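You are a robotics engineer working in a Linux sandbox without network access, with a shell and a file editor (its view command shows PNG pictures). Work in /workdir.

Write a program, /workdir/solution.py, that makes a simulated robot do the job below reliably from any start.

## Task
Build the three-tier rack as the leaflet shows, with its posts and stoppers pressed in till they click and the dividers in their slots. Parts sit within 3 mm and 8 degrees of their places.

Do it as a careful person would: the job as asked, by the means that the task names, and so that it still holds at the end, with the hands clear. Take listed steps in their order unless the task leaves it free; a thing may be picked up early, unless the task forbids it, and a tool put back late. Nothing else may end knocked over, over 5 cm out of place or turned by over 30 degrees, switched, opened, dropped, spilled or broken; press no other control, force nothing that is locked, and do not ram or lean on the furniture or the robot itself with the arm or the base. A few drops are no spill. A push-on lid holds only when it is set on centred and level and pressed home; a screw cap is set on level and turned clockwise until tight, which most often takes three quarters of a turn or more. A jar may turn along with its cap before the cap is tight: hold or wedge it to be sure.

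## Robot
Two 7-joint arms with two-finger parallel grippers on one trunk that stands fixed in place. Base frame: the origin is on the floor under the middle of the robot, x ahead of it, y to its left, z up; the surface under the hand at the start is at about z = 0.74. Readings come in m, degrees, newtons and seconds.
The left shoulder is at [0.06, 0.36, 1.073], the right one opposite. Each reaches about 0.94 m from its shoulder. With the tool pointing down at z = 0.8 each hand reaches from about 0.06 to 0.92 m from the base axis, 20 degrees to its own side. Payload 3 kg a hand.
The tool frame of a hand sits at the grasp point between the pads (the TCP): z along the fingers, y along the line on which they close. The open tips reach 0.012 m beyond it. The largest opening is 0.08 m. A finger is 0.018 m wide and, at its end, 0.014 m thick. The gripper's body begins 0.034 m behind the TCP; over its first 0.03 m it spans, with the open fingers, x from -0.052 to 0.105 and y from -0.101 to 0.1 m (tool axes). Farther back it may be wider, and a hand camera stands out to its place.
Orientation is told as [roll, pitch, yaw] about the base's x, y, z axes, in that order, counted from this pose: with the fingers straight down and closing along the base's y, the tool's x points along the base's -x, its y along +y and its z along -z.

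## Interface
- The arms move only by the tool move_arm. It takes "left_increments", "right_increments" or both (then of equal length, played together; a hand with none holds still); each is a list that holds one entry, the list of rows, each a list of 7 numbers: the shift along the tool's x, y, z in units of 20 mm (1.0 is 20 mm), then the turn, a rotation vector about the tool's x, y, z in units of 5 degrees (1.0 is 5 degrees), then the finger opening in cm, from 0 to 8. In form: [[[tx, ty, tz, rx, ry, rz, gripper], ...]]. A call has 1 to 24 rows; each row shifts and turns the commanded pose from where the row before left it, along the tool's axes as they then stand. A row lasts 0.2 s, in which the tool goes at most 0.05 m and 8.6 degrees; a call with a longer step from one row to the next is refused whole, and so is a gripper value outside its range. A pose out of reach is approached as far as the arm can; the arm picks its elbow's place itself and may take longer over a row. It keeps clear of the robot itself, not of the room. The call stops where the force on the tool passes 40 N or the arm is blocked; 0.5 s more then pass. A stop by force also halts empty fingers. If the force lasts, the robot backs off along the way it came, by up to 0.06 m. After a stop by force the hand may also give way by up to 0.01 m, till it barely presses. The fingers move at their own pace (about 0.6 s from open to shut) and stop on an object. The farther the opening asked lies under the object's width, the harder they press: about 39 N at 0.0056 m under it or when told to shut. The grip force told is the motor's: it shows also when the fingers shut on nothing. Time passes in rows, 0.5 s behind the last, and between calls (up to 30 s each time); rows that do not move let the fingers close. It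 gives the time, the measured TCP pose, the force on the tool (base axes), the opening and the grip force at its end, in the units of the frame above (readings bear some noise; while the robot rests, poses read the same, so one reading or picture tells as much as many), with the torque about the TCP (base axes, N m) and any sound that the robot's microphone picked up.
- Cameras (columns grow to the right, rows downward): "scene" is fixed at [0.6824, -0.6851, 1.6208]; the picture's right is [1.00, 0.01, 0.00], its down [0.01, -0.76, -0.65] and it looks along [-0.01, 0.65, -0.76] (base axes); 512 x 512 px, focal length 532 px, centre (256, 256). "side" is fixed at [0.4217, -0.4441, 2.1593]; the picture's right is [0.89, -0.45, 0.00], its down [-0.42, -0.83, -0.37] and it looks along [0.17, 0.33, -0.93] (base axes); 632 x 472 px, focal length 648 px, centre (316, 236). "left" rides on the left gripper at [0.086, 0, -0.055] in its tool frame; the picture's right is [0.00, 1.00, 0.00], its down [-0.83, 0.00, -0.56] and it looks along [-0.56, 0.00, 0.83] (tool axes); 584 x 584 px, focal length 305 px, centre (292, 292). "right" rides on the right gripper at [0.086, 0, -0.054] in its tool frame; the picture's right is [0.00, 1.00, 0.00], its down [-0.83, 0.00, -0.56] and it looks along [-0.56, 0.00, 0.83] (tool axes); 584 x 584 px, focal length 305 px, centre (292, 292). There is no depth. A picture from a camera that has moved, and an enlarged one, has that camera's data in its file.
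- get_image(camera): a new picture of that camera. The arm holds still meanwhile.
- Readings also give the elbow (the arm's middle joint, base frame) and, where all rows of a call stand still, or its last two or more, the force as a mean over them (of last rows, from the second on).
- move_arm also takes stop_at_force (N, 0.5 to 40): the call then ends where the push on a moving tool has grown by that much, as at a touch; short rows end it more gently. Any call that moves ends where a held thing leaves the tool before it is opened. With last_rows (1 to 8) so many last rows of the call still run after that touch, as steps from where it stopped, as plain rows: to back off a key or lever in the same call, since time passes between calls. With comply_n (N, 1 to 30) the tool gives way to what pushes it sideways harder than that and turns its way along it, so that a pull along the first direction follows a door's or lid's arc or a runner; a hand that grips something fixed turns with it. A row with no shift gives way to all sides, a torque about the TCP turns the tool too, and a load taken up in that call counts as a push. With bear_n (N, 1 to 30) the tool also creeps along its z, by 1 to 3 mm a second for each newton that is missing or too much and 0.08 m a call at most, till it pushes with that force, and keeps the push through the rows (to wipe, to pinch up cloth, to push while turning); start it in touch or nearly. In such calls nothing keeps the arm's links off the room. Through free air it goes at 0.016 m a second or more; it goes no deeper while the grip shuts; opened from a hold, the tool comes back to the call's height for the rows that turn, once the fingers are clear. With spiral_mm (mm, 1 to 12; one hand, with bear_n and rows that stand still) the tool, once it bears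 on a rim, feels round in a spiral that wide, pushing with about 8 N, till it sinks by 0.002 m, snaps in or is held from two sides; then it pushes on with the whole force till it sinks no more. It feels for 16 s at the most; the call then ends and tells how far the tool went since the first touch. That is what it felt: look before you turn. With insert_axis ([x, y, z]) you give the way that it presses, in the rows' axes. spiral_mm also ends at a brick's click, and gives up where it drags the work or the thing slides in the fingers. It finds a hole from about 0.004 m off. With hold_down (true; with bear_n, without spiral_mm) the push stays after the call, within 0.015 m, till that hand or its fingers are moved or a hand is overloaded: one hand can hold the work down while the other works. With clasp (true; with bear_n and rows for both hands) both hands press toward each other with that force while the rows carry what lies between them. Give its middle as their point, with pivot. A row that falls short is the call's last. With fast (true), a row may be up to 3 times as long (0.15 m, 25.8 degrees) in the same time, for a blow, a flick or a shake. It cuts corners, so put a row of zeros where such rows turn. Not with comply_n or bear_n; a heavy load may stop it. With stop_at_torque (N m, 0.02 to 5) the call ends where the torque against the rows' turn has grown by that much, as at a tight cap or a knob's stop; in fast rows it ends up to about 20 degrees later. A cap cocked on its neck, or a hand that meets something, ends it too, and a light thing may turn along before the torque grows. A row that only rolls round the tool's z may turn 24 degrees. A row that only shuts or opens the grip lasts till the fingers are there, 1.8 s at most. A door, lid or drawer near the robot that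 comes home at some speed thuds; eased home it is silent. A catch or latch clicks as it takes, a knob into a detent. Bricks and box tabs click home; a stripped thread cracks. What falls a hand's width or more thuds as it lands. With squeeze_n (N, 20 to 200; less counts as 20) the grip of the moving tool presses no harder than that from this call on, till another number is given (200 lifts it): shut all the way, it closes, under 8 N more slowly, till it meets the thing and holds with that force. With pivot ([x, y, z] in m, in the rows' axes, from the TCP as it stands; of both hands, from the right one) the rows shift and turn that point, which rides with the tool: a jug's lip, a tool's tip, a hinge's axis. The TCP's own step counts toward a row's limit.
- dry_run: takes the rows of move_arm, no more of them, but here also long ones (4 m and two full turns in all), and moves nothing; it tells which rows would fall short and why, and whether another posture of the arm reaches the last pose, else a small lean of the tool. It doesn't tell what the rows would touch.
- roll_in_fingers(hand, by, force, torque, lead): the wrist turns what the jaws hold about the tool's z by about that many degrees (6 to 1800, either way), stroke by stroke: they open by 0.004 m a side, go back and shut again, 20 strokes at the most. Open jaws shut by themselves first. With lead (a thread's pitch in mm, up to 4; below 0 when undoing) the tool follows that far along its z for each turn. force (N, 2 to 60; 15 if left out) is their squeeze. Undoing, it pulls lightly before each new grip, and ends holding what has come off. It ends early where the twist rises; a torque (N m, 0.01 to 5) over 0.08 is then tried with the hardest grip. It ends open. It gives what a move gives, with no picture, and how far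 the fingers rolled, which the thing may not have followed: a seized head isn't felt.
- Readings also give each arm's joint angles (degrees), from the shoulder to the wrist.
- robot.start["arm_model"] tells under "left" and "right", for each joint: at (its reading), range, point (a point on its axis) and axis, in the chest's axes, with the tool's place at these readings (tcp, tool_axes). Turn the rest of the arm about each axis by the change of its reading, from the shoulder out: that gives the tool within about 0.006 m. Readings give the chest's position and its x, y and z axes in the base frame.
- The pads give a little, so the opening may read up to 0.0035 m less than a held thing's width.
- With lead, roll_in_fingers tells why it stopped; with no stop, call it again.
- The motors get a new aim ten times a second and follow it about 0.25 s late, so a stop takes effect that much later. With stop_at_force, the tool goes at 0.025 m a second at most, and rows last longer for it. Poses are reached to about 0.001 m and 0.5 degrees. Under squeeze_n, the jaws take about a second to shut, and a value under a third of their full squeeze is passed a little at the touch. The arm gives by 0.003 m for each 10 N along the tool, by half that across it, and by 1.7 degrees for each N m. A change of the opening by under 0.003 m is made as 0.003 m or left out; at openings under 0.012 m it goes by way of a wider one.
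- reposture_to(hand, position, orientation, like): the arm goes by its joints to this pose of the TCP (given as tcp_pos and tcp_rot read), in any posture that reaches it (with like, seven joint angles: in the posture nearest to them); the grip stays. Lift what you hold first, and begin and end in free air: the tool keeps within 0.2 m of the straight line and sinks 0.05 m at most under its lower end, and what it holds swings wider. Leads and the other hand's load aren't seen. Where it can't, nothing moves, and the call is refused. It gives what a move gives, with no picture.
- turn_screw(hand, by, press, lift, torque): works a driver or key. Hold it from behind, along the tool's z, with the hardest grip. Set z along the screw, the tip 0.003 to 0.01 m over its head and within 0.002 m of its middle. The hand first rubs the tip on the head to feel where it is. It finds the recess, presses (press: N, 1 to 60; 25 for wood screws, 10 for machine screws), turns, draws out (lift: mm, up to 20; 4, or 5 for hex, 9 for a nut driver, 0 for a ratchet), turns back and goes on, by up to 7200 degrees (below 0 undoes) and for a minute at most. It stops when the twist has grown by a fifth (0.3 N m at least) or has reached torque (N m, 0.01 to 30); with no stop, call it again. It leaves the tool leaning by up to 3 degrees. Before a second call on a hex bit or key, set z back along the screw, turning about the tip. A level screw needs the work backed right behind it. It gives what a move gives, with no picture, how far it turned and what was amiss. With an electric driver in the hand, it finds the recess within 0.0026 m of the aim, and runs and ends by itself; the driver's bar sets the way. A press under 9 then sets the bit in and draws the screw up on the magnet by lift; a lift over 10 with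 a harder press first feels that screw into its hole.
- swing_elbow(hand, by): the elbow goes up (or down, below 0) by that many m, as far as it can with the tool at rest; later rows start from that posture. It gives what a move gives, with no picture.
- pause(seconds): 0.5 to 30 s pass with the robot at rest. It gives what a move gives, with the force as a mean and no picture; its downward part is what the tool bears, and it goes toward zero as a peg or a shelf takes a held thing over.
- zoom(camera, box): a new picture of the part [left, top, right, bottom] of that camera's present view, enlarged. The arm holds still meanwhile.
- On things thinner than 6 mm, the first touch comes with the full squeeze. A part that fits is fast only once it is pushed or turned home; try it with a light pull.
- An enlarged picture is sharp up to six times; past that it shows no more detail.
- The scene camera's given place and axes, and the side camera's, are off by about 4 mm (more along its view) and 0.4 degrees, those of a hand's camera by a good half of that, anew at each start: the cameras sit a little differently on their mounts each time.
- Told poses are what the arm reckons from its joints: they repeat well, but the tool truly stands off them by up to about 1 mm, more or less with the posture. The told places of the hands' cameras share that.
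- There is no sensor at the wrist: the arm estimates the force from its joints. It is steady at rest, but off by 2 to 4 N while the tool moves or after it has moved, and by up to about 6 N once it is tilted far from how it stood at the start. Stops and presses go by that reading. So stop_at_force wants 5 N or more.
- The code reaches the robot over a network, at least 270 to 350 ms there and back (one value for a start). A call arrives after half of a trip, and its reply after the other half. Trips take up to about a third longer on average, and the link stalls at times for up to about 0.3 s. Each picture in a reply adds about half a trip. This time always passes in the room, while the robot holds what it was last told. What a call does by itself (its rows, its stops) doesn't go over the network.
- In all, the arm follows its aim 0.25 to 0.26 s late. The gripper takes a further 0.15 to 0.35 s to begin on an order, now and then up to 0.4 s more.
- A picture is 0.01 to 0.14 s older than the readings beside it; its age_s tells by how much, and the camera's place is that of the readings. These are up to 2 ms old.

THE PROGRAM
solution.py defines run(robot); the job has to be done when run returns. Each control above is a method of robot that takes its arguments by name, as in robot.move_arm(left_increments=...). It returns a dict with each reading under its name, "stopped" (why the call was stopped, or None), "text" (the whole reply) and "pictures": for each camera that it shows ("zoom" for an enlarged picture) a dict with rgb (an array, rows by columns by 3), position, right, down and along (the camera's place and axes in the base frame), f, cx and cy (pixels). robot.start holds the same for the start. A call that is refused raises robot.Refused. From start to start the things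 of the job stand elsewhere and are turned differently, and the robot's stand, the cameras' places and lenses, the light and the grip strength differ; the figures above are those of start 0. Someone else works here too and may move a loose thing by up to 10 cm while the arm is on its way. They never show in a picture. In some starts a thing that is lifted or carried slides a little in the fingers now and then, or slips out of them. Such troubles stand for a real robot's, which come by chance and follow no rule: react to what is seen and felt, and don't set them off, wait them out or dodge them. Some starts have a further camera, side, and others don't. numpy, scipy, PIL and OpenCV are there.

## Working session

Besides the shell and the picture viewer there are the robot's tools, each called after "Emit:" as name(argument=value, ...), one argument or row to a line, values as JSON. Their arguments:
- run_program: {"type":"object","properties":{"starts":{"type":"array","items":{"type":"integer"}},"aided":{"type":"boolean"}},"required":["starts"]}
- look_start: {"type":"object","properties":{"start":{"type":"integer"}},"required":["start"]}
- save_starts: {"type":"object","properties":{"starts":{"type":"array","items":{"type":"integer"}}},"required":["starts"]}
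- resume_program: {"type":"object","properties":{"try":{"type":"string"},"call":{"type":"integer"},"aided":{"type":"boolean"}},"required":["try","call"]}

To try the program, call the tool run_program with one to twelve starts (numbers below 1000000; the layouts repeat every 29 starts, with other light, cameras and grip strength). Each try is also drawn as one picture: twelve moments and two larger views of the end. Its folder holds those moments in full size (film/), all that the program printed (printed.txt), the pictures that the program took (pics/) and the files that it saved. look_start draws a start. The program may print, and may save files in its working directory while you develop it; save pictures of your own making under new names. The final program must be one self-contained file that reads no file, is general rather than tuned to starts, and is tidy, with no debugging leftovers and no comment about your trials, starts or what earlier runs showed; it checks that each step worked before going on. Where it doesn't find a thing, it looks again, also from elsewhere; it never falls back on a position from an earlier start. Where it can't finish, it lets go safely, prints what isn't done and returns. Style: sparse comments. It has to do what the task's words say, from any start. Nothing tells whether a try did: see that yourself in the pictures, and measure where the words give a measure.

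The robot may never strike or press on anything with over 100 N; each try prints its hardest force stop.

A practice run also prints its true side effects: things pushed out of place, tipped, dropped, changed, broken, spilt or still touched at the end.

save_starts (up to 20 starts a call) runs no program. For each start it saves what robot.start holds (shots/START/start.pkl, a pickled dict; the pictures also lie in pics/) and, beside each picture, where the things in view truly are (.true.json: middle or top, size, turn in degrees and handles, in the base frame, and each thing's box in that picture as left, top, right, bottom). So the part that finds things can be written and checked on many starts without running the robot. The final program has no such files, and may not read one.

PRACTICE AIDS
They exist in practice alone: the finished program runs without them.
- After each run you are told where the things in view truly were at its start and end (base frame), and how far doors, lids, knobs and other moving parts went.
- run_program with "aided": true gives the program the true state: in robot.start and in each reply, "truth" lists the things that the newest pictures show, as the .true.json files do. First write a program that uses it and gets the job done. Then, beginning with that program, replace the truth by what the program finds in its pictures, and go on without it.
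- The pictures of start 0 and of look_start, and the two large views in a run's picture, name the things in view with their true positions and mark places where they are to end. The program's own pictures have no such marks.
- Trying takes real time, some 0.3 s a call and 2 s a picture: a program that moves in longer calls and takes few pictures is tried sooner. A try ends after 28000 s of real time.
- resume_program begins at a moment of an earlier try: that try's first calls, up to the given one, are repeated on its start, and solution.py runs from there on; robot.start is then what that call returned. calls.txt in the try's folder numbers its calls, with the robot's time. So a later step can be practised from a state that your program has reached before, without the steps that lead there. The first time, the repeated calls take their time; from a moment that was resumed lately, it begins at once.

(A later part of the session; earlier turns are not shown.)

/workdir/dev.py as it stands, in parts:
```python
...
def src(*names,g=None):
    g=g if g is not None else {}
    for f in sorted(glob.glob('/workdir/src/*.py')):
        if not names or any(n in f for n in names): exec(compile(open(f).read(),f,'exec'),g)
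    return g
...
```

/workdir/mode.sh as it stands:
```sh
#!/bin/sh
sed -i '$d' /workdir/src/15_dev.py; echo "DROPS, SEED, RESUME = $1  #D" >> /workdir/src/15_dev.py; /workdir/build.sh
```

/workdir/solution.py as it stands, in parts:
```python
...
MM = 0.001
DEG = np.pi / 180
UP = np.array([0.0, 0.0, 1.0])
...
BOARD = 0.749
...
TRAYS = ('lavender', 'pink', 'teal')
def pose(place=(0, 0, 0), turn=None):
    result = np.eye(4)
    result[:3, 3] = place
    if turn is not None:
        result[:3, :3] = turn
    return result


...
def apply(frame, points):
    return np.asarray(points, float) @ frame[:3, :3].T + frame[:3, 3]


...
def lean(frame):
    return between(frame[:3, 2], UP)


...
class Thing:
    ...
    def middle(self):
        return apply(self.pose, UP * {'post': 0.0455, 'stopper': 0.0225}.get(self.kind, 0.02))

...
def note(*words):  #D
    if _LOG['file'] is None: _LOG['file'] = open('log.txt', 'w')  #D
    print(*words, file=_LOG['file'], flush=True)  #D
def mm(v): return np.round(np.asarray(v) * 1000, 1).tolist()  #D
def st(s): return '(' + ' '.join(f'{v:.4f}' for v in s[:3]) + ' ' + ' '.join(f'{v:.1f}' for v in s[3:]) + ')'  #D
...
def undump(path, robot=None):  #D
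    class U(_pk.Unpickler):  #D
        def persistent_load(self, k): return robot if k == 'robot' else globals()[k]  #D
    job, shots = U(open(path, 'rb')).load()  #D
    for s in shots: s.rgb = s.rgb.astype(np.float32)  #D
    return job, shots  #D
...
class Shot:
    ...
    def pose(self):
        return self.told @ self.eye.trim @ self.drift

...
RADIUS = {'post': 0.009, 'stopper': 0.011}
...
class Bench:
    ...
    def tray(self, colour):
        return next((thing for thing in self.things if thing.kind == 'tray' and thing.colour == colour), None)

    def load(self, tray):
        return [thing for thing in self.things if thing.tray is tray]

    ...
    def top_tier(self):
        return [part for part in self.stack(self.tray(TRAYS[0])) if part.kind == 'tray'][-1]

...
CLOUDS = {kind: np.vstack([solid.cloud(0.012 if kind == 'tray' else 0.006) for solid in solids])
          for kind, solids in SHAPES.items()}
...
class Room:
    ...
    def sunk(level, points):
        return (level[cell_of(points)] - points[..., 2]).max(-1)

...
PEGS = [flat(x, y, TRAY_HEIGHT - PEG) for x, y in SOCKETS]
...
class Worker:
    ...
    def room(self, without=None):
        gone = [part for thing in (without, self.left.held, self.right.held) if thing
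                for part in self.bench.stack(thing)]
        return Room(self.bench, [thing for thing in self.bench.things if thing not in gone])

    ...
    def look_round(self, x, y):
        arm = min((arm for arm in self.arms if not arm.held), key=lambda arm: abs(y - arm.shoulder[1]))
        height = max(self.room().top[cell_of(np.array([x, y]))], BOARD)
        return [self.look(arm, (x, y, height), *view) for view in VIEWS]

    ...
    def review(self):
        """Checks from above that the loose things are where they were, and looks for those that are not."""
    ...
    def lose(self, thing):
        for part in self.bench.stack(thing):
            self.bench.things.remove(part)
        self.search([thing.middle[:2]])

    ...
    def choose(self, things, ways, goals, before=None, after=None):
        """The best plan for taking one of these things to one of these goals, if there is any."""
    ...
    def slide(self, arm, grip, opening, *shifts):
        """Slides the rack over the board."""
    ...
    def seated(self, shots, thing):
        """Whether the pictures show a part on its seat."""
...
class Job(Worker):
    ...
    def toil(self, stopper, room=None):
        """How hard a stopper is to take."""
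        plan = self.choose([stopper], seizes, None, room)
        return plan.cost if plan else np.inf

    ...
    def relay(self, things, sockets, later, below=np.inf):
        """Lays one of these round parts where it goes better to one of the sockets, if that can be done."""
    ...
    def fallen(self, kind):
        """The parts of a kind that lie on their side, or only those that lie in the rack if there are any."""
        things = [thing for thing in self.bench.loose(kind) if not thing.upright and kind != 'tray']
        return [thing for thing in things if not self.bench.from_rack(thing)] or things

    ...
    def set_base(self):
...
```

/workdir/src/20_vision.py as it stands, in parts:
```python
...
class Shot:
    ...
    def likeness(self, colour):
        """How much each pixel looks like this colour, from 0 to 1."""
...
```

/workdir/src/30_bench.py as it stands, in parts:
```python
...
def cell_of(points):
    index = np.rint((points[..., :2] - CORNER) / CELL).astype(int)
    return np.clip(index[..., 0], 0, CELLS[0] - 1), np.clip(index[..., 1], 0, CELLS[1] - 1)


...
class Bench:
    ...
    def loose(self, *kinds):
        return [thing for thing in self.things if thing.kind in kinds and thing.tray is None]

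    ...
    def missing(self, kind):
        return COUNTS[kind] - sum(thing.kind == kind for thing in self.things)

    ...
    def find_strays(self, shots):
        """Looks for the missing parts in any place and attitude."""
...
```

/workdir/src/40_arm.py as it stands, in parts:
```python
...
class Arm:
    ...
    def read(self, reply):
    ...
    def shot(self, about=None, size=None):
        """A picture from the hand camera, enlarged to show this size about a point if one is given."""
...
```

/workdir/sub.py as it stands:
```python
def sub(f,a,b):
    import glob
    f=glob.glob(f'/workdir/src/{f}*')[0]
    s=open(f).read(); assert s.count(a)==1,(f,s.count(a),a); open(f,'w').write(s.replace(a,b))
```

View /tmp/a.png

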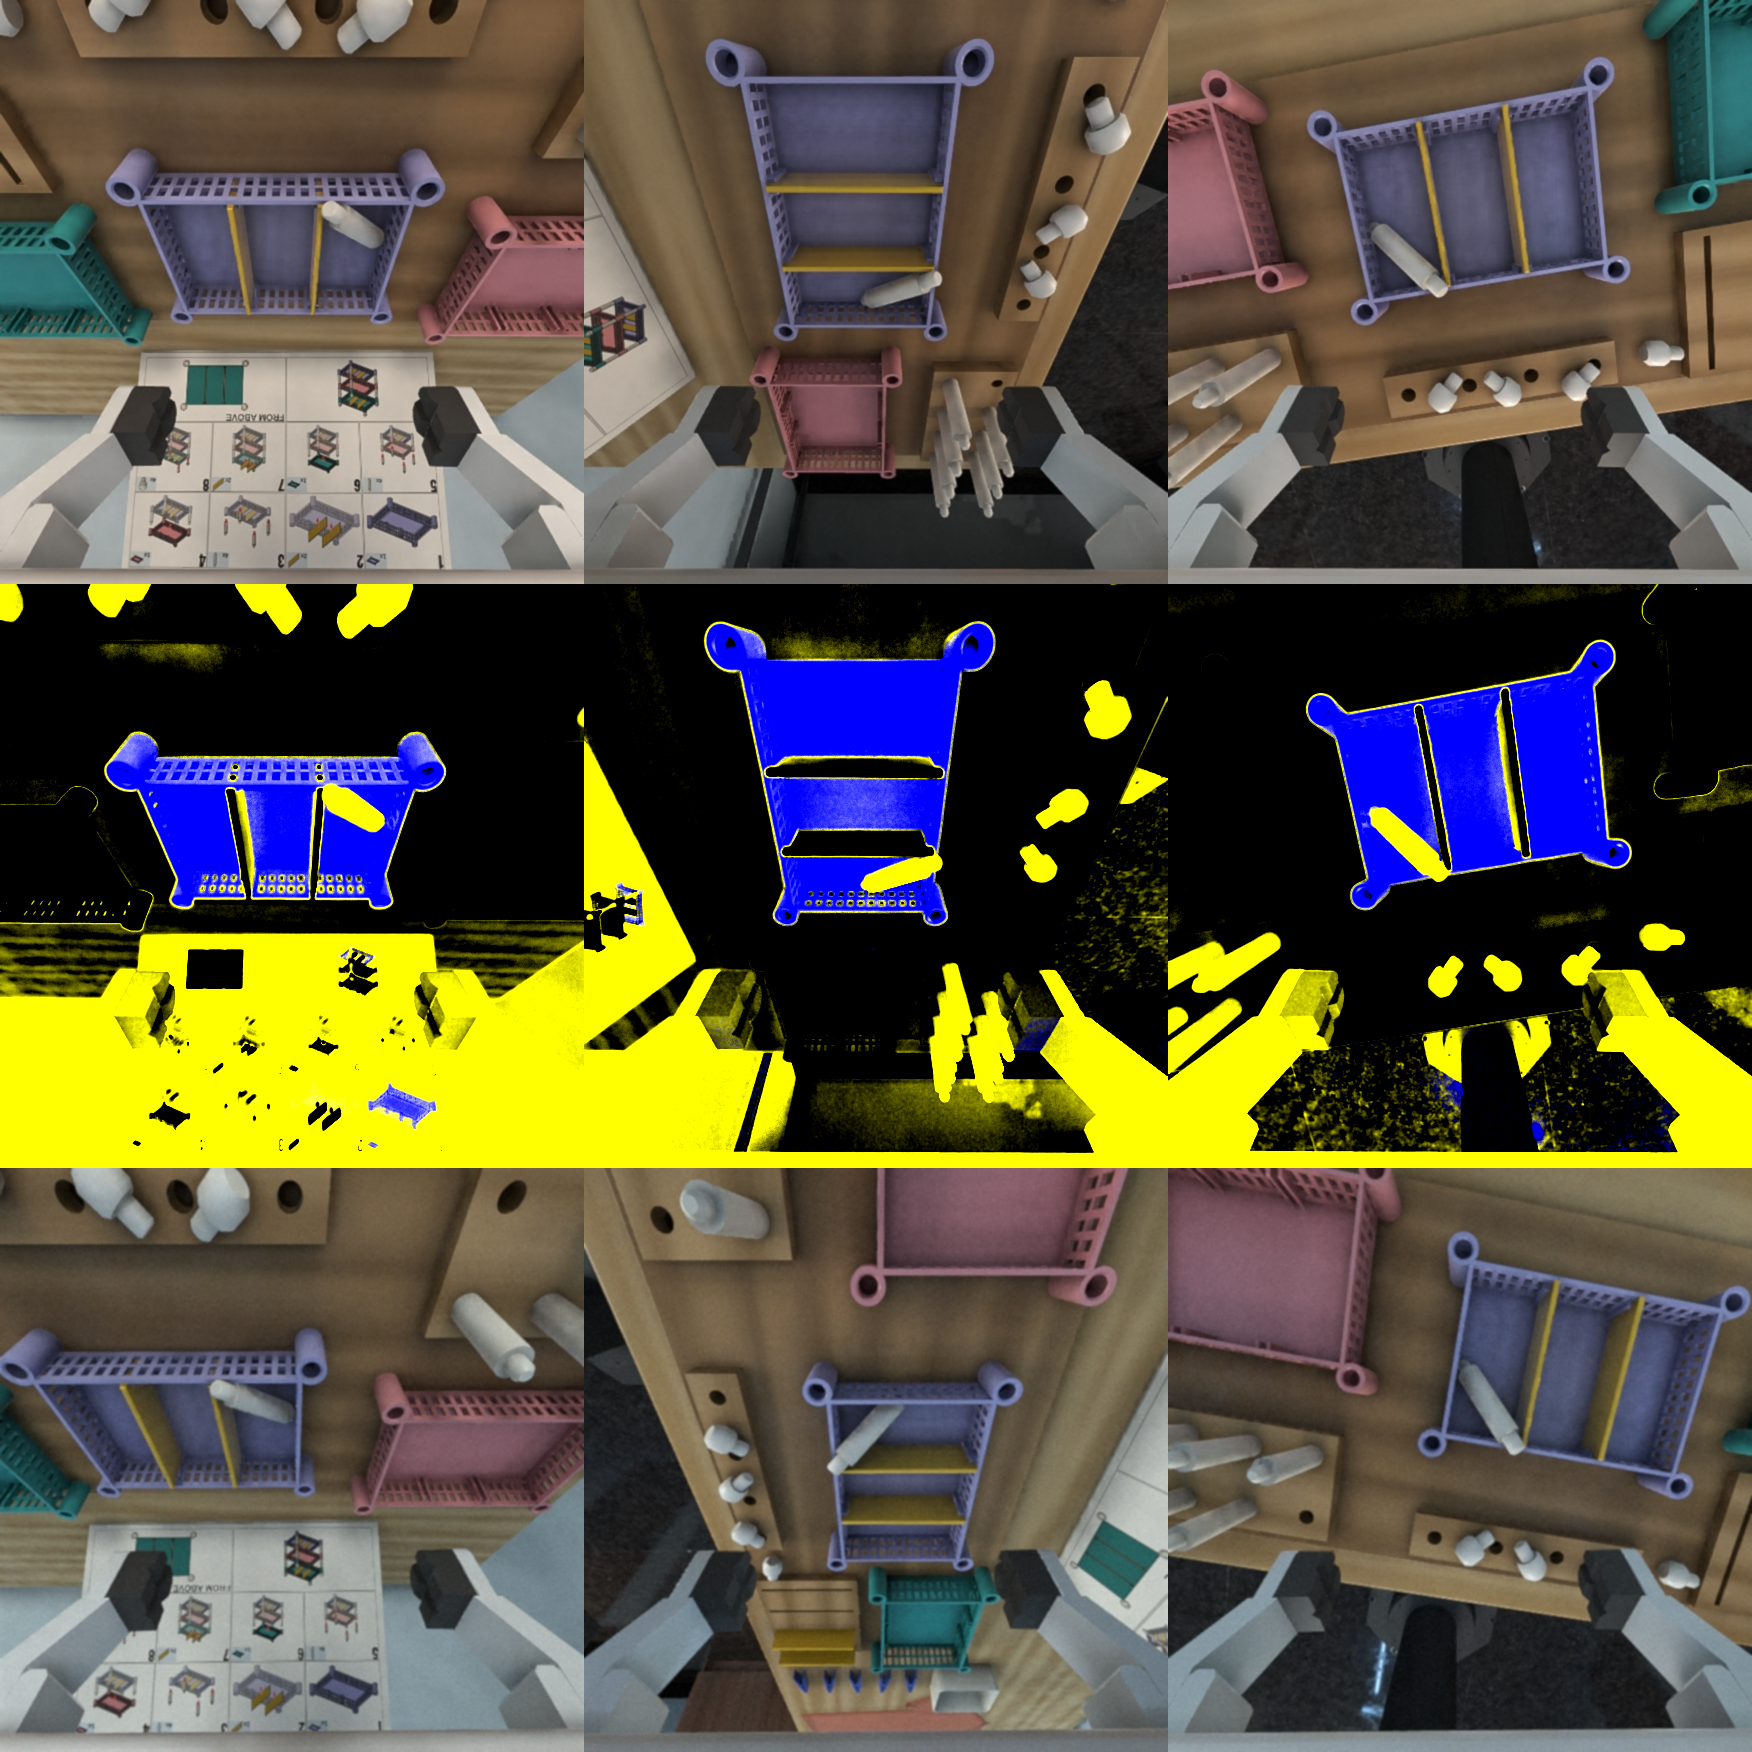

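```bash
cd /workdir && ls runs/*/search*_1.pkl | wc -l; cp -r src bak/src_l0; python3 - <<'E'
from sub import sub
sub('30_', '''            alike = cv2.dilate(shot.likeness(colour), np.ones((3, 3), np.uint8))[row, column] > 0.4
''','''            # Where two colours meet, a thin seam looks white.
            seam = 5 if colour == 'white' else 1
            alike = ndimage.grey_dilation(ndimage.grey_erosion(shot.likeness(colour), seam), seam + 2)[row, column] > 0.4
''')
E
cat > t_seam.py <<'E'
from dev import *
import os,sys,time
def srcd(d):
    g={}
    for f in sorted(glob.glob(d+'/*.py')): exec(compile(open(f).read(),f,'exec'),g)
    g['note']=lambda *a:None
    return g
Gs=[srcd('/workdir/bak/src_l0'),srcd('/workdir/src')]
fs=sorted(glob.glob('/workdir/runs/0[3-9]*/search*_1.pkl'))[::-1][int(sys.argv[1])::2]
for f in fs:
    out=[]
    for G in Gs:
        try: job,shots=G['undump'](f)
        except Exception as e: break
        b=job.bench
        if not (b.missing('post') or b.missing('stopper')): break
        known=list(b.things); m=b.missing('post'),b.missing('stopper')
        b.find_strays(shots)
        out.append(' '.join(f"{t.kind[0]}{np.rint(t.middle*1000).astype(int).tolist()}/{G['lean'](t.pose):.0f}" for t in b.things if t not in known) or '-')
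    if out: print(f[14:].replace('start','').replace('search',''),m,' || '.join(out),flush=True)
E
(OMP_NUM_THREADS=1 timeout 250 python3 t_seam.py 0 > /tmp/sa.txt 2>&1 &  OMP_NUM_THREADS=1 timeout 250 python3 t_seam.py 1 > /tmp/sb.txt 2>&1; wait); sort /tmp/sa.txt /tmp/sb.txt | cut -c1-170
```

```text
296
031_149/070_1.pkl (0, 1) s[718, -217, 760]/90 || s[718, -217, 760]/90
031_151/005_1.pkl (0, 1) s[678, 0, 761]/88 || s[678, 0, 761]/88
031_153/050_1.pkl (0, 1) s[695, 306, 762]/71 || s[695, 306, 762]/71
031_168/046_1.pkl (0, 1) s[656, 35, 760]/90 || s[656, 35, 760]/90
032_146/001_1.pkl (0, 1) s[702, 30, 761]/84 || s[702, 30, 761]/84
032_150/023_1.pkl (1, 0) p[643, 153, 774]/91 || p[643, 153, 774]/91
032_150/027_1.pkl (1, 0) p[632, -95, 758]/90 || p[632, -95, 758]/90
032_150/041_1.pkl (1, 0) p[632, -92, 759]/91 || p[632, -92, 759]/91
032_150/044_1.pkl (1, 0) p[630, -106, 758]/90 || p[630, -106, 758]/90
032_150/045_1.pkl (1, 0) p[631, -113, 758]/90 || p[631, -113, 758]/90
032_150/046_1.pkl (1, 0) p[632, -121, 758]/90 || p[632, -121, 758]/90
032_150/047_1.pkl (1, 0) p[633, -127, 758]/90 || p[633, -126, 758]/90
032_150/048_1.pkl (1, 0) p[634, -134, 758]/90 || p[634, -134, 758]/90
032_150/050_1.pkl (1, 0) p[635, -140, 758]/90 || p[635, -140, 758]/90
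032_150/052_1.pkl (1, 0) p[633, -146, 758]/90 || p[633, -146, 758]/90
032_150/060_1.pkl (1, 0) p[635, -154, 758]/90 || p[635, -154, 758]/90
032_150/074_1.pkl (1, 0) p[635, -154, 758]/89 || p[635, -154, 758]/89
032_150/076_1.pkl (1, 0) p[638, -160, 758]/90 || p[638, -160, 758]/90
032_150/079_1.pkl (1, 0) p[630, -166, 758]/90 || p[630, -166, 758]/89
032_150/082_1.pkl (1, 0) p[638, -171, 758]/90 || p[638, -171, 758]/90
032_150/084_1.pkl (1, 0) p[627, -176, 758]/90 || p[627, -176, 758]/90
032_150/102_1.pkl (0, 1) s[697, 108, 761]/89 || s[697, 108, 761]/89
032_152/003_1.pkl (0, 1) s[745, -172, 761]/72 || s[745, -172, 761]/72
032_152/021_1.pkl (1, 0) p[676, 75, 794]/0 || p[676, 75, 794]/0
032_154/023_1.pkl (1, 0) p[663, 90, 758]/90 || p[663, 90, 758]/90
032_154/025_1.pkl (1, 0) p[665, 101, 759]/90 || p[665, 101, 759]/90
032_154/026_1.pkl (1, 0) p[670, 115, 759]/89 || p[670, 115, 759]/89
032_154/027_1.pkl (1, 0) p[680, 121, 759]/90 || p[680, 121, 759]/90
032_154/028_1.pkl (1, 0) p[691, 127, 759]/90 || p[691, 127, 759]/90
032_154/029_1.pkl (1, 0) p[700, 143, 759]/89 || p[700, 143, 759]/89
032_154/030_1.pkl (1, 0) p[703, 146, 759]/90 || p[703, 146, 759]/90
032_154/031_1.pkl (1, 0) p[713, 161, 759]/90 || p[713, 161, 759]/90
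032_154/032_1.pkl (1, 0) p[724, 174, 759]/89 || p[724, 174, 759]/89
032_154/060_1.pkl (0, 1) s[727, -235, 761]/89 || s[727, -235, 761]/89
032_156/045_1.pkl (0, 1) s[754, -123, 975]/72 || s[754, -123, 975]/72
032_156/046_1.pkl (0, 1) s[735, -137, 976]/71 || s[735, -137, 976]/71
032_156/047_1.pkl (0, 1) s[735, -141, 975]/88 || s[735, -141, 975]/88
032_156/048_1.pkl (0, 1) s[748, -138, 975]/88 || s[748, -138, 975]/88
032_156/049_1.pkl (0, 1) s[763, -134, 975]/88 || s[763, -134, 975]/88
032_156/062_1.pkl (0, 1) - || s[702, -185, 764]/81
032_158/001_1.pkl (0, 1) s[613, -184, 777]/90 || s[613, -184, 777]/90
032_160/016_1.pkl (1, 0) - || p[667, -69, 794]/0
032_162/000_1.pkl (0, 1) s[857, 27, 760]/90 || s[857, 27, 760]/90
032_162/031_1.pkl (1, 0) p[640, 76, 926]/1 || p[640, 76, 926]/1
032_162/051_1.pkl (0, 1) s[777, -363, 761]/71 || s[777, -363, 761]/71
032_165/028_1.pkl (1, 0) p[726, 232, 795]/0 || p[726, 232, 795]/0
032_165/047_1.pkl (0, 1) s[766, 214, 761]/71 || s[766, 214, 761]/71
032_165/053_1.pkl (0, 1) s[648, 221, 760]/89 || s[648, 221, 760]/89
034_168/000_1.pkl (0, 1) s[646, 34, 761]/90 || s[646, 34, 761]/90
035_156/000_1.pkl (0, 1) s[702, -183, 760]/89 || s[702, -183, 760]/88
036_150/001_1.pkl (1, 0) p[632, -96, 760]/91 || p[632, -96, 760]/91
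036_150/004_1.pkl (1, 0) p[632, -95, 758]/90 || p[632, -95, 758]/90
036_150/032_1.pkl (0, 1) s[654, 77, 761]/91 || s[654, 77, 761]/91
037_177/029_1.pkl (1, 0) p[635, -140, 764]/100 || p[635, -140, 764]/100
037_177/037_1.pkl (0, 1) t[769, -433, 769]/0 || t[769, -433, 769]/0 s[626, -285, 760]/87
037_178/020_1.pkl (1, 0) p[757, -63, 762]/91 || p[757, -63, 762]/91
037_183/031_1.pkl (1, 0) p[599, 212, 810]/0 || p[599, 212, 810]/0
037_189/000_1.pkl (0, 1) - || -
038_178/000_1.pkl (1, 0) p[757, -63, 762]/90 || p[757, -63, 762]/90
038_178/006_1.pkl (1, 0) p[749, -66, 762]/89 || p[749, -66, 762]/89
038_178/007_1.pkl (1, 0) p[743, -72, 762]/89 || p[743, -72, 762]/89
040_191/000_1.pkl (0, 1) s[857, 27, 759]/91 || s[857, 27, 759]/90
040_191/029_1.pkl (1, 0) p[626, 220, 810]/1 || p[626, 220, 810]/1
040_193/002_1.pkl (0, 1) - || -
040_193/017_1.pkl (0, 1) - || -
040_193/024_1.pkl (1, 1) p[646, 354, 797]/0 || p[646, 354, 797]/0
040_193/033_1.pkl (0, 1) - || -
040_193/042_1.pkl (1, 1) p[645, 355, 796]/0 || p[645, 355, 796]/0
040_193/051_1.pkl (0, 1) - || -
040_193/069_1.pkl (0, 1) - || -
040_193/095_1.pkl (0, 2) s[772, -302, 761]/71 || s[772, -302, 761]/71
040_193/108_1.pkl (0, 1) - || -
040_193/122_1.pkl (0, 1) - || -
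040_194/061_1.pkl (0, 1) s[771, 354, 760]/90 || s[771, 354, 760]/89
040_198/002_1.pkl (0, 1) s[543, -183, 760]/35 || s[543, -183, 760]/35
040_201/000_1.pkl (1, 0) p[652, 371, 797]/0 || p[652, 371, 797]/0
040_201/015_1.pkl (1, 0) p[676, 161, 796]/0 || p[676, 161, 796]/0
041_202/049_1.pkl (0, 1) s[682, -48, 761]/72 || s[682, -48, 761]/72
041_203/039_1.pkl (0, 1) s[832, 303, 759]/92 || s[832, 303, 759]/92
041_204/000_1.pkl (0, 1) s[698, -212, 760]/90 || s[698, -212, 760]/90
041_208/026_1.pkl (1, 0) p[600, 152, 810]/0 || p[600, 152, 810]/0
041_223/001_1.pkl (0, 1) s[788, 225, 760]/90 || s[788, 225, 760]/90
041_223/021_1.pkl (1, 0) p[736, 203, 758]/90 || p[736, 203, 758]/90
041_223/031_1.pkl (0, 1) - || -
041_223/059_1.pkl (0, 2) s[819, 152, 761]/72 || s[819, 152, 761]/72
041_223/067_1.pkl (0, 2) s[784, 145, 761]/72 || s[784, 145, 761]/72
041_223/076_1.pkl (0, 2) s[819, 152, 761]/72 || s[819, 152, 761]/72
041_223/091_1.pkl (0, 1) - || -
041_223/105_1.pkl (0, 1) - || -
042_223/031_1.pkl (0, 1) s[843, 331, 762]/71 || s[843, 331, 762]/71
042_223/033_1.pkl (0, 1) s[849, 140, 760]/179 || s[849, 140, 760]/179
043_223/000_1.pkl (0, 1) s[838, 176, 760]/89 || s[838, 176, 760]/89
045_212/000_1.pkl (1, 0) p[589, 365, 796]/0 || p[589, 365, 796]/0
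045_215/044_1.pkl (0, 1) s[694, 287, 761]/90 || s[694, 287, 761]/90
045_219/019_1.pkl (1, 0) p[785, 72, 759]/90 || p[785, 72, 759]/90
045_219/020_1.pkl (1, 0) p[785, 72, 759]/90 || p[785, 72, 759]/90
045_219/062_1.pkl (0, 1) s[798, -196, 761]/72 || s[798, -196, 761]/72
045_224/049_1.pkl (0, 1) s[1011, 70, 751]/89 || s[1011, 70, 751]/89
045_224/057_1.pkl (0, 1) s[810, -191, 759]/90 || s[810, -191, 759]/90
047_230/000_1.pkl (1, 0) p[654, 370, 797]/0 || p[654, 370, 797]/0
047_237/050_1.pkl (0, 1) s[632, -110, 759]/90 || s[632, -110, 759]/89
048_238/029_1.pkl (0, 1) s[712, 66, 759]/89 || s[712, 66, 759]/89
048_240/001_1.pkl (0, 1) s[691, 135, 760]/89 || s[691, 135, 760]/89
048_243/064_1.pkl (0, 1) s[796, -383, 761]/72 || s[796, -383, 761]/72
048_243/066_1.pkl (0, 1) s[808, -346, 760]/89 || s[808, -346, 760]/89
048_244/044_1.pkl (0, 1) s[737, -286, 761]/71 || s[737, -286, 761]/71
051_254/000_1.pkl (0, 1) - || -
051_254/004_1.pkl (0, 1) s[918, -210, 752]/74 || s[918, -210, 752]/73
051_254/034_1.pkl (1, 0) p[637, 92, 774]/90 || p[637, 92, 774]/90
053_259/050_1.pkl (0, 1) s[758, -144, 760]/90 || s[758, -144, 760]/90
053_262/011_1.pkl (0, 1) s[790, -177, 761]/72 || s[790, -177, 761]/72
053_263/049_1.pkl (0, 1) s[837, 139, 760]/91 || s[837, 139, 760]/91
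053_263/056_1.pkl (0, 1) s[837, 139, 760]/91 || s[837, 139, 760]/91
053_265/059_1.pkl (0, 1) - || -
055_284/014_1.pkl (1, 0) - || p[713, 11, 777]/117
055_284/022_1.pkl (1, 0) - || p[708, 8, 781]/63
055_284/041_1.pkl (1, 0) - || -
055_284/054_1.pkl (1, 0) - || -
055_290/014_1.pkl (1, 0) p[709, 306, 795]/0 || p[709, 306, 795]/0
055_290/049_1.pkl (0, 1) s[739, -206, 761]/90 || s[739, -206, 761]/90
055_292/058_1.pkl (0, 1) s[766, -86, 760]/88 || s[766, -86, 760]/89
```

```bash
cd /workdir && python3 - <<'E'
from sub import sub
sub('30_', '''            # Where two colours meet, a thin seam looks white.
            seam = 5 if colour == 'white' else 1
            alike = ndimage.grey_dilation(ndimage.grey_erosion(shot.likeness(colour), seam), seam + 2)[row, column] > 0.4
''','''            shown = ndimage.grey_erosion(shot.likeness(colour), seam)
            alike = ndimage.grey_dilation(shown, seam + 2)[row, column] > 0.4
''')
sub('30_', '''        votes = np.zeros((len(points), 5))
''','''        votes = np.zeros((len(points), 5))
        # Where two colours meet, a thin seam may look white.
        seam = 5 if colour == 'white' else 1
''')
sub('60_', '''    def seated(self, shots, thing):
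        """Whether the pictures show a part on its seat."""''','''    def seated(self, shots, thing, tilt=2.7):
        """Whether the pictures show a part on its seat."""''')
sub('60_', '''(thing.kind in RADIUS or turn.magnitude() < 2.7 * DEG)''','''turn.magnitude() < tilt * DEG''')
sub('60_', '''            if not self.seated(shots, thing) and not self.seated(self.look_round(*thing.middle[:2]), thing):
                print(''','''            if not self.seated(shots, thing, 7) and not self.seated(self.look_round(*thing.middle[:2]), thing, 7):
                print(''')
sub('60_', '''            self.slide(*best)
            self.lose(thing)
''','''            self.slide(*best)
            self.site = base.pose
            self.lose(thing)
''')
sub('60_', '''    def open_seats(self, kind, tier):''','''    def bring_back(self):
        """Slides a base that has been moved away as far back toward its site as the way is free."""
        base = self.bench.tray(TRAYS[0])
        lane, way = self.room(base), (self.site - base.pose)[:3, 3] * (1, 1, 0)
        outline = apply(base.pose, CLOUDS['tray']) * (1, 1, 0) + UP * BOARD
        free = [lane.sunk(lane.tight, outline + way * tenths / 10) < MM for tenths in range(1, 11)]
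        shift = way * np.argmin(free + [False]) / 10
        plan = np.linalg.norm(shift) > 0.025 and self.choose([base], grips, [(pose(shift) @ base.pose, 0)])
        if np.linalg.norm(way) > 0.01: note('bring back', mm(way), mm(shift), plan and (plan.arm.side, round(plan.cost, 1), st(plan.pick)))  #D
        if plan:
            self.slide(plan.arm, plan.pick, plan.opening, shift)

    def open_seats(self, kind, tier):''')
sub('60_', '''            if not bench.load(base):
                self.set_base()
            if kind == 'post' and len(self.open_seats(kind, tier)) == len(PEGS):
                # What has got beside the rack meanwhile is out of reach once the posts stand.
                self.review()
''','''            if kind == 'post' and len(self.open_seats(kind, tier)) == len(PEGS):
                # What has got beside the rack meanwhile is out of reach once the posts stand.
                self.review()
            if not bench.load(base):
                self.set_base()
            elif base is bench.top_tier():
                self.bring_back()
''')
E
./mode.sh "{}, 0, ''"; awk 'length>120 && !/#D$/' solution.py
cat > t_289.py <<'E'
from dev import *
import os,time
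G=src(); globals().update(G); os.chdir('/tmp')
job,_=undump('/workdir/runs/055_start289/trouble0277.pkl'); b=job.bench
for a in job.arms:
    if a.held: a.held.pose=a.origin; a.held=None
job.slide=lambda *a: print('SLIDE',a[0].side,st(a[1]),a[2:])
print(job.site[:2,3],b.tray('lavender').pose[:2,3]); job.bring_back()
job,shots=undump('/workdir/runs/055_start284/search014_1.pkl'); b=job.bench
b.find_strays(shots); p=job.fallen('post')[0]; print(p.middle,lean(p.pose),job.toil(p))
pl=job.choose([p],seizes,None); print(pl and (pl.arm.side,st(pl.pick),pl.opening))
goals=[g for s in job.open_seats('post',b.tray('lavender')) for g in alike('post',s)]
pl=job.choose([p],grips,goals); print(pl and (pl.cost,pl.arm.side,st(pl.pick),pl.opening))
job.pick=lambda pl:(print('PICK',pl.cost,st(pl.pick)),pl.arm)[1]; job.lay=lambda *a:None
print(job.relay([p],goals,job.room(p)))
print(open('log.txt').read())
E
python3 t_289.py
```

```text
2556 solution.py
[0.7938 0.0701] [0.803  0.1443]
[0.7132 0.0109 0.7766] 117.36073988696035 3.395195906372691
('left', '(0.6831 -0.0154 0.8044 41.1 0.0 38.0)', np.float64(0.02899999999597853))
None
False
bring back [-9.2, -74.2, 0.0] [-0.0, -0.0, 0.0] False
   stray post 786 [0.8693 0.2475 0.8246] [76.0, 84.0, 40.0] 0.21 [0.8718 0.2449 0.8236] lean 76
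   stray post 666 [0.7101 0.0082 0.7771] [64.0, 56.0, 56.0] 0.88 [0.7132 0.0109 0.7766] lean 117
   stray post 123 [ 0.7453 -0.076   0.7698] [100.0, 0.0, 20.0] 0.30 [ 0.7424 -0.0837  0.7756] lean 84
   stray post 14 [ 0.562  -0.0726  0.8094] [12.0, 8.0, 8.0] 0.02 [ 0.5407 -0.0715  0.8115] lean 8
relay post 48 [3.4, 3.4, 3.5, 3.6, 3.6, 3.8, 3.8, 3.9] None
```

```bash
cd /workdir && python3 - <<'E'
from sub import sub
sub('60_', '''        if slant > 140:
            # A stopper''','''        if kind == 'post' and 8 < abs(slant - 90) < 70:
            # A post that leans may be let go with only one end on the table.
            manners += [(0.04 * np.sin(tilt * DEG), 90 + tilt * np.sign(slant - 90), tilt / 3) for tilt in (10, 20, 30)]
        elif slant > 140:
            # A stopper''')
E
cat >> t_289.py <<'E'
job,_=undump('/workdir/runs/055_start289/trouble0277.pkl'); b=job.bench
for a in job.arms:
    if a.held: a.held.pose=a.origin; a.held=None
base=b.tray('lavender'); lane, way = job.room(base), (job.site - base.pose)[:3, 3] * (1, 1, 0)
outline = apply(base.pose, CLOUDS['tray']) * (1, 1, 0) + UP * BOARD
for k in range(11):
    o=outline+way*k/10; d=lane.tight[cell_of(o)]-BOARD; print(k,mm(d.max()),(d>MM).sum(),o[d.argmax()], mm(lane.sunk(lane.top,o)))
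print([(str(t),t.middle) for t in b.loose('stopper','tray')], b.kit.pose[:2,3])
E
python3 t_289.py
```

```text
[0.7938 0.0701] [0.803  0.1443]
[0.7132 0.0109 0.7766] 117.36073988696035 3.395195906372691
('left', '(0.6831 -0.0154 0.8044 41.1 0.0 38.0)', np.float64(0.02899999999597853))
None
PICK 19.628938035827645 (0.6831 -0.0154 0.8027 41.1 0.0 45.0)
True
bring back [-9.2, -74.2, 0.0] [-0.0, -0.0, 0.0] False
   stray post 786 [0.8693 0.2475 0.8246] [76.0, 84.0, 40.0] 0.21 [0.8718 0.2449 0.8236] lean 76
   stray post 666 [0.7101 0.0082 0.7771] [64.0, 56.0, 56.0] 0.88 [0.7132 0.0109 0.7766] lean 117
   stray post 123 [ 0.7453 -0.076   0.7698] [100.0, 0.0, 20.0] 0.30 [ 0.7424 -0.0837  0.7756] lean 84
   stray post 14 [ 0.562  -0.0726  0.8094] [12.0, 8.0, 8.0] 0.02 [ 0.5407 -0.0715  0.8115] lean 8
relay post 120 [3.4, 3.4, 3.5, 3.6, 3.6, 3.8, 3.8, 3.9] 19.6

0 40.599998474121094 79 [0.8604 0.2394 0.749 ] 40.6
1 40.599998474121094 41 [0.8583 0.2463 0.749 ] 40.6
2 40.599998474121094 16 [0.8646 0.2423 0.749 ] 40.6
3 0.0 0 [0.8636 0.0361 0.749 ] 0.0
4 0.0 0 [0.8627 0.0287 0.749 ] 0.0
5 0.0 0 [0.8618 0.0213 0.749 ] 0.0
6 0.0 0 [0.8609 0.0139 0.749 ] 0.0
7 0.0 0 [0.8599 0.0064 0.749 ] 0.0
8 0.0 0 [ 0.859 -0.001  0.749] 0.0
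9 0.0 0 [ 0.8581 -0.0084  0.749 ] 0.0
10 0.0 0 [ 0.8572 -0.0158  0.749 ] 0.0
[('lavender tray', array([0.803 , 0.1443, 0.7692])), ('pink tray', array([0.8824, 0.3327, 0.7694])), ('teal tray', array([ 0.8748, -0.1974,  0.7691])), ('white stopper', array([0.6755, 0.0659, 0.7766])), ('white stopper', array([ 0.6523, -0.0693,  0.7605])), ('white stopper', array([0.6257, 0.0792, 0.7511])), ('white stopper', array([0.68  , 0.1321, 0.7766]))] [0.682  0.0732]
```

```bash
cd /workdir && python3 - <<'E'
from sub import sub
sub('60_', '''        outline = apply(base.pose, CLOUDS['tray']) * (1, 1, 0) + UP * BOARD
        free = [lane.sunk(lane.tight, outline + way * tenths / 10) < MM for tenths in range(1, 11)]
        shift = way * np.argmin(free + [False]) / 10
''','''        shifts = np.linspace(0, 1, 11)[:, None] * way
        caught = (lane.tight[cell_of(apply(base.pose, CLOUDS['tray']) + shifts[:, None])] > BOARD + MM).sum(1)
        shift = shifts[np.maximum.accumulate(caught) == caught[0]][-1]
''')
E
python3 t_289.py | head -12; ./mode.sh "{}, 0, ''"; awk 'length>120 && !/#D$/' solution.py
```

```text
[0.7938 0.0701] [0.803  0.1443]
SLIDE left (0.7416 0.1413 0.7792 -87.1 -0.0 12.0) (np.float64(0.022), array([-0.0092, -0.0742,  0.    ]))
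[0.7132 0.0109 0.7766] 117.36073988696035 3.395195906372691
('left', '(0.6831 -0.0154 0.8044 41.1 0.0 38.0)', np.float64(0.02899999999597853))
None
PICK 19.628938035827645 (0.6831 -0.0154 0.8027 41.1 0.0 45.0)
True
bring back [-9.2, -74.2, 0.0] [-9.2, -74.2, 0.0] ('left', np.float64(0.7), '(0.7416 0.1413 0.7792 -87.1 -0.0 12.0)')
   stray post 786 [0.8693 0.2475 0.8246] [76.0, 84.0, 40.0] 0.21 [0.8718 0.2449 0.8236] lean 76
   stray post 666 [0.7101 0.0082 0.7771] [64.0, 56.0, 56.0] 0.88 [0.7132 0.0109 0.7766] lean 117
   stray post 123 [ 0.7453 -0.076   0.7698] [100.0, 0.0, 20.0] 0.30 [ 0.7424 -0.0837  0.7756] lean 84
   stray post 14 [ 0.562  -0.0726  0.8094] [12.0, 8.0, 8.0] 0.02 [ 0.5407 -0.0715  0.8115] lean 8
2559 solution.py
```

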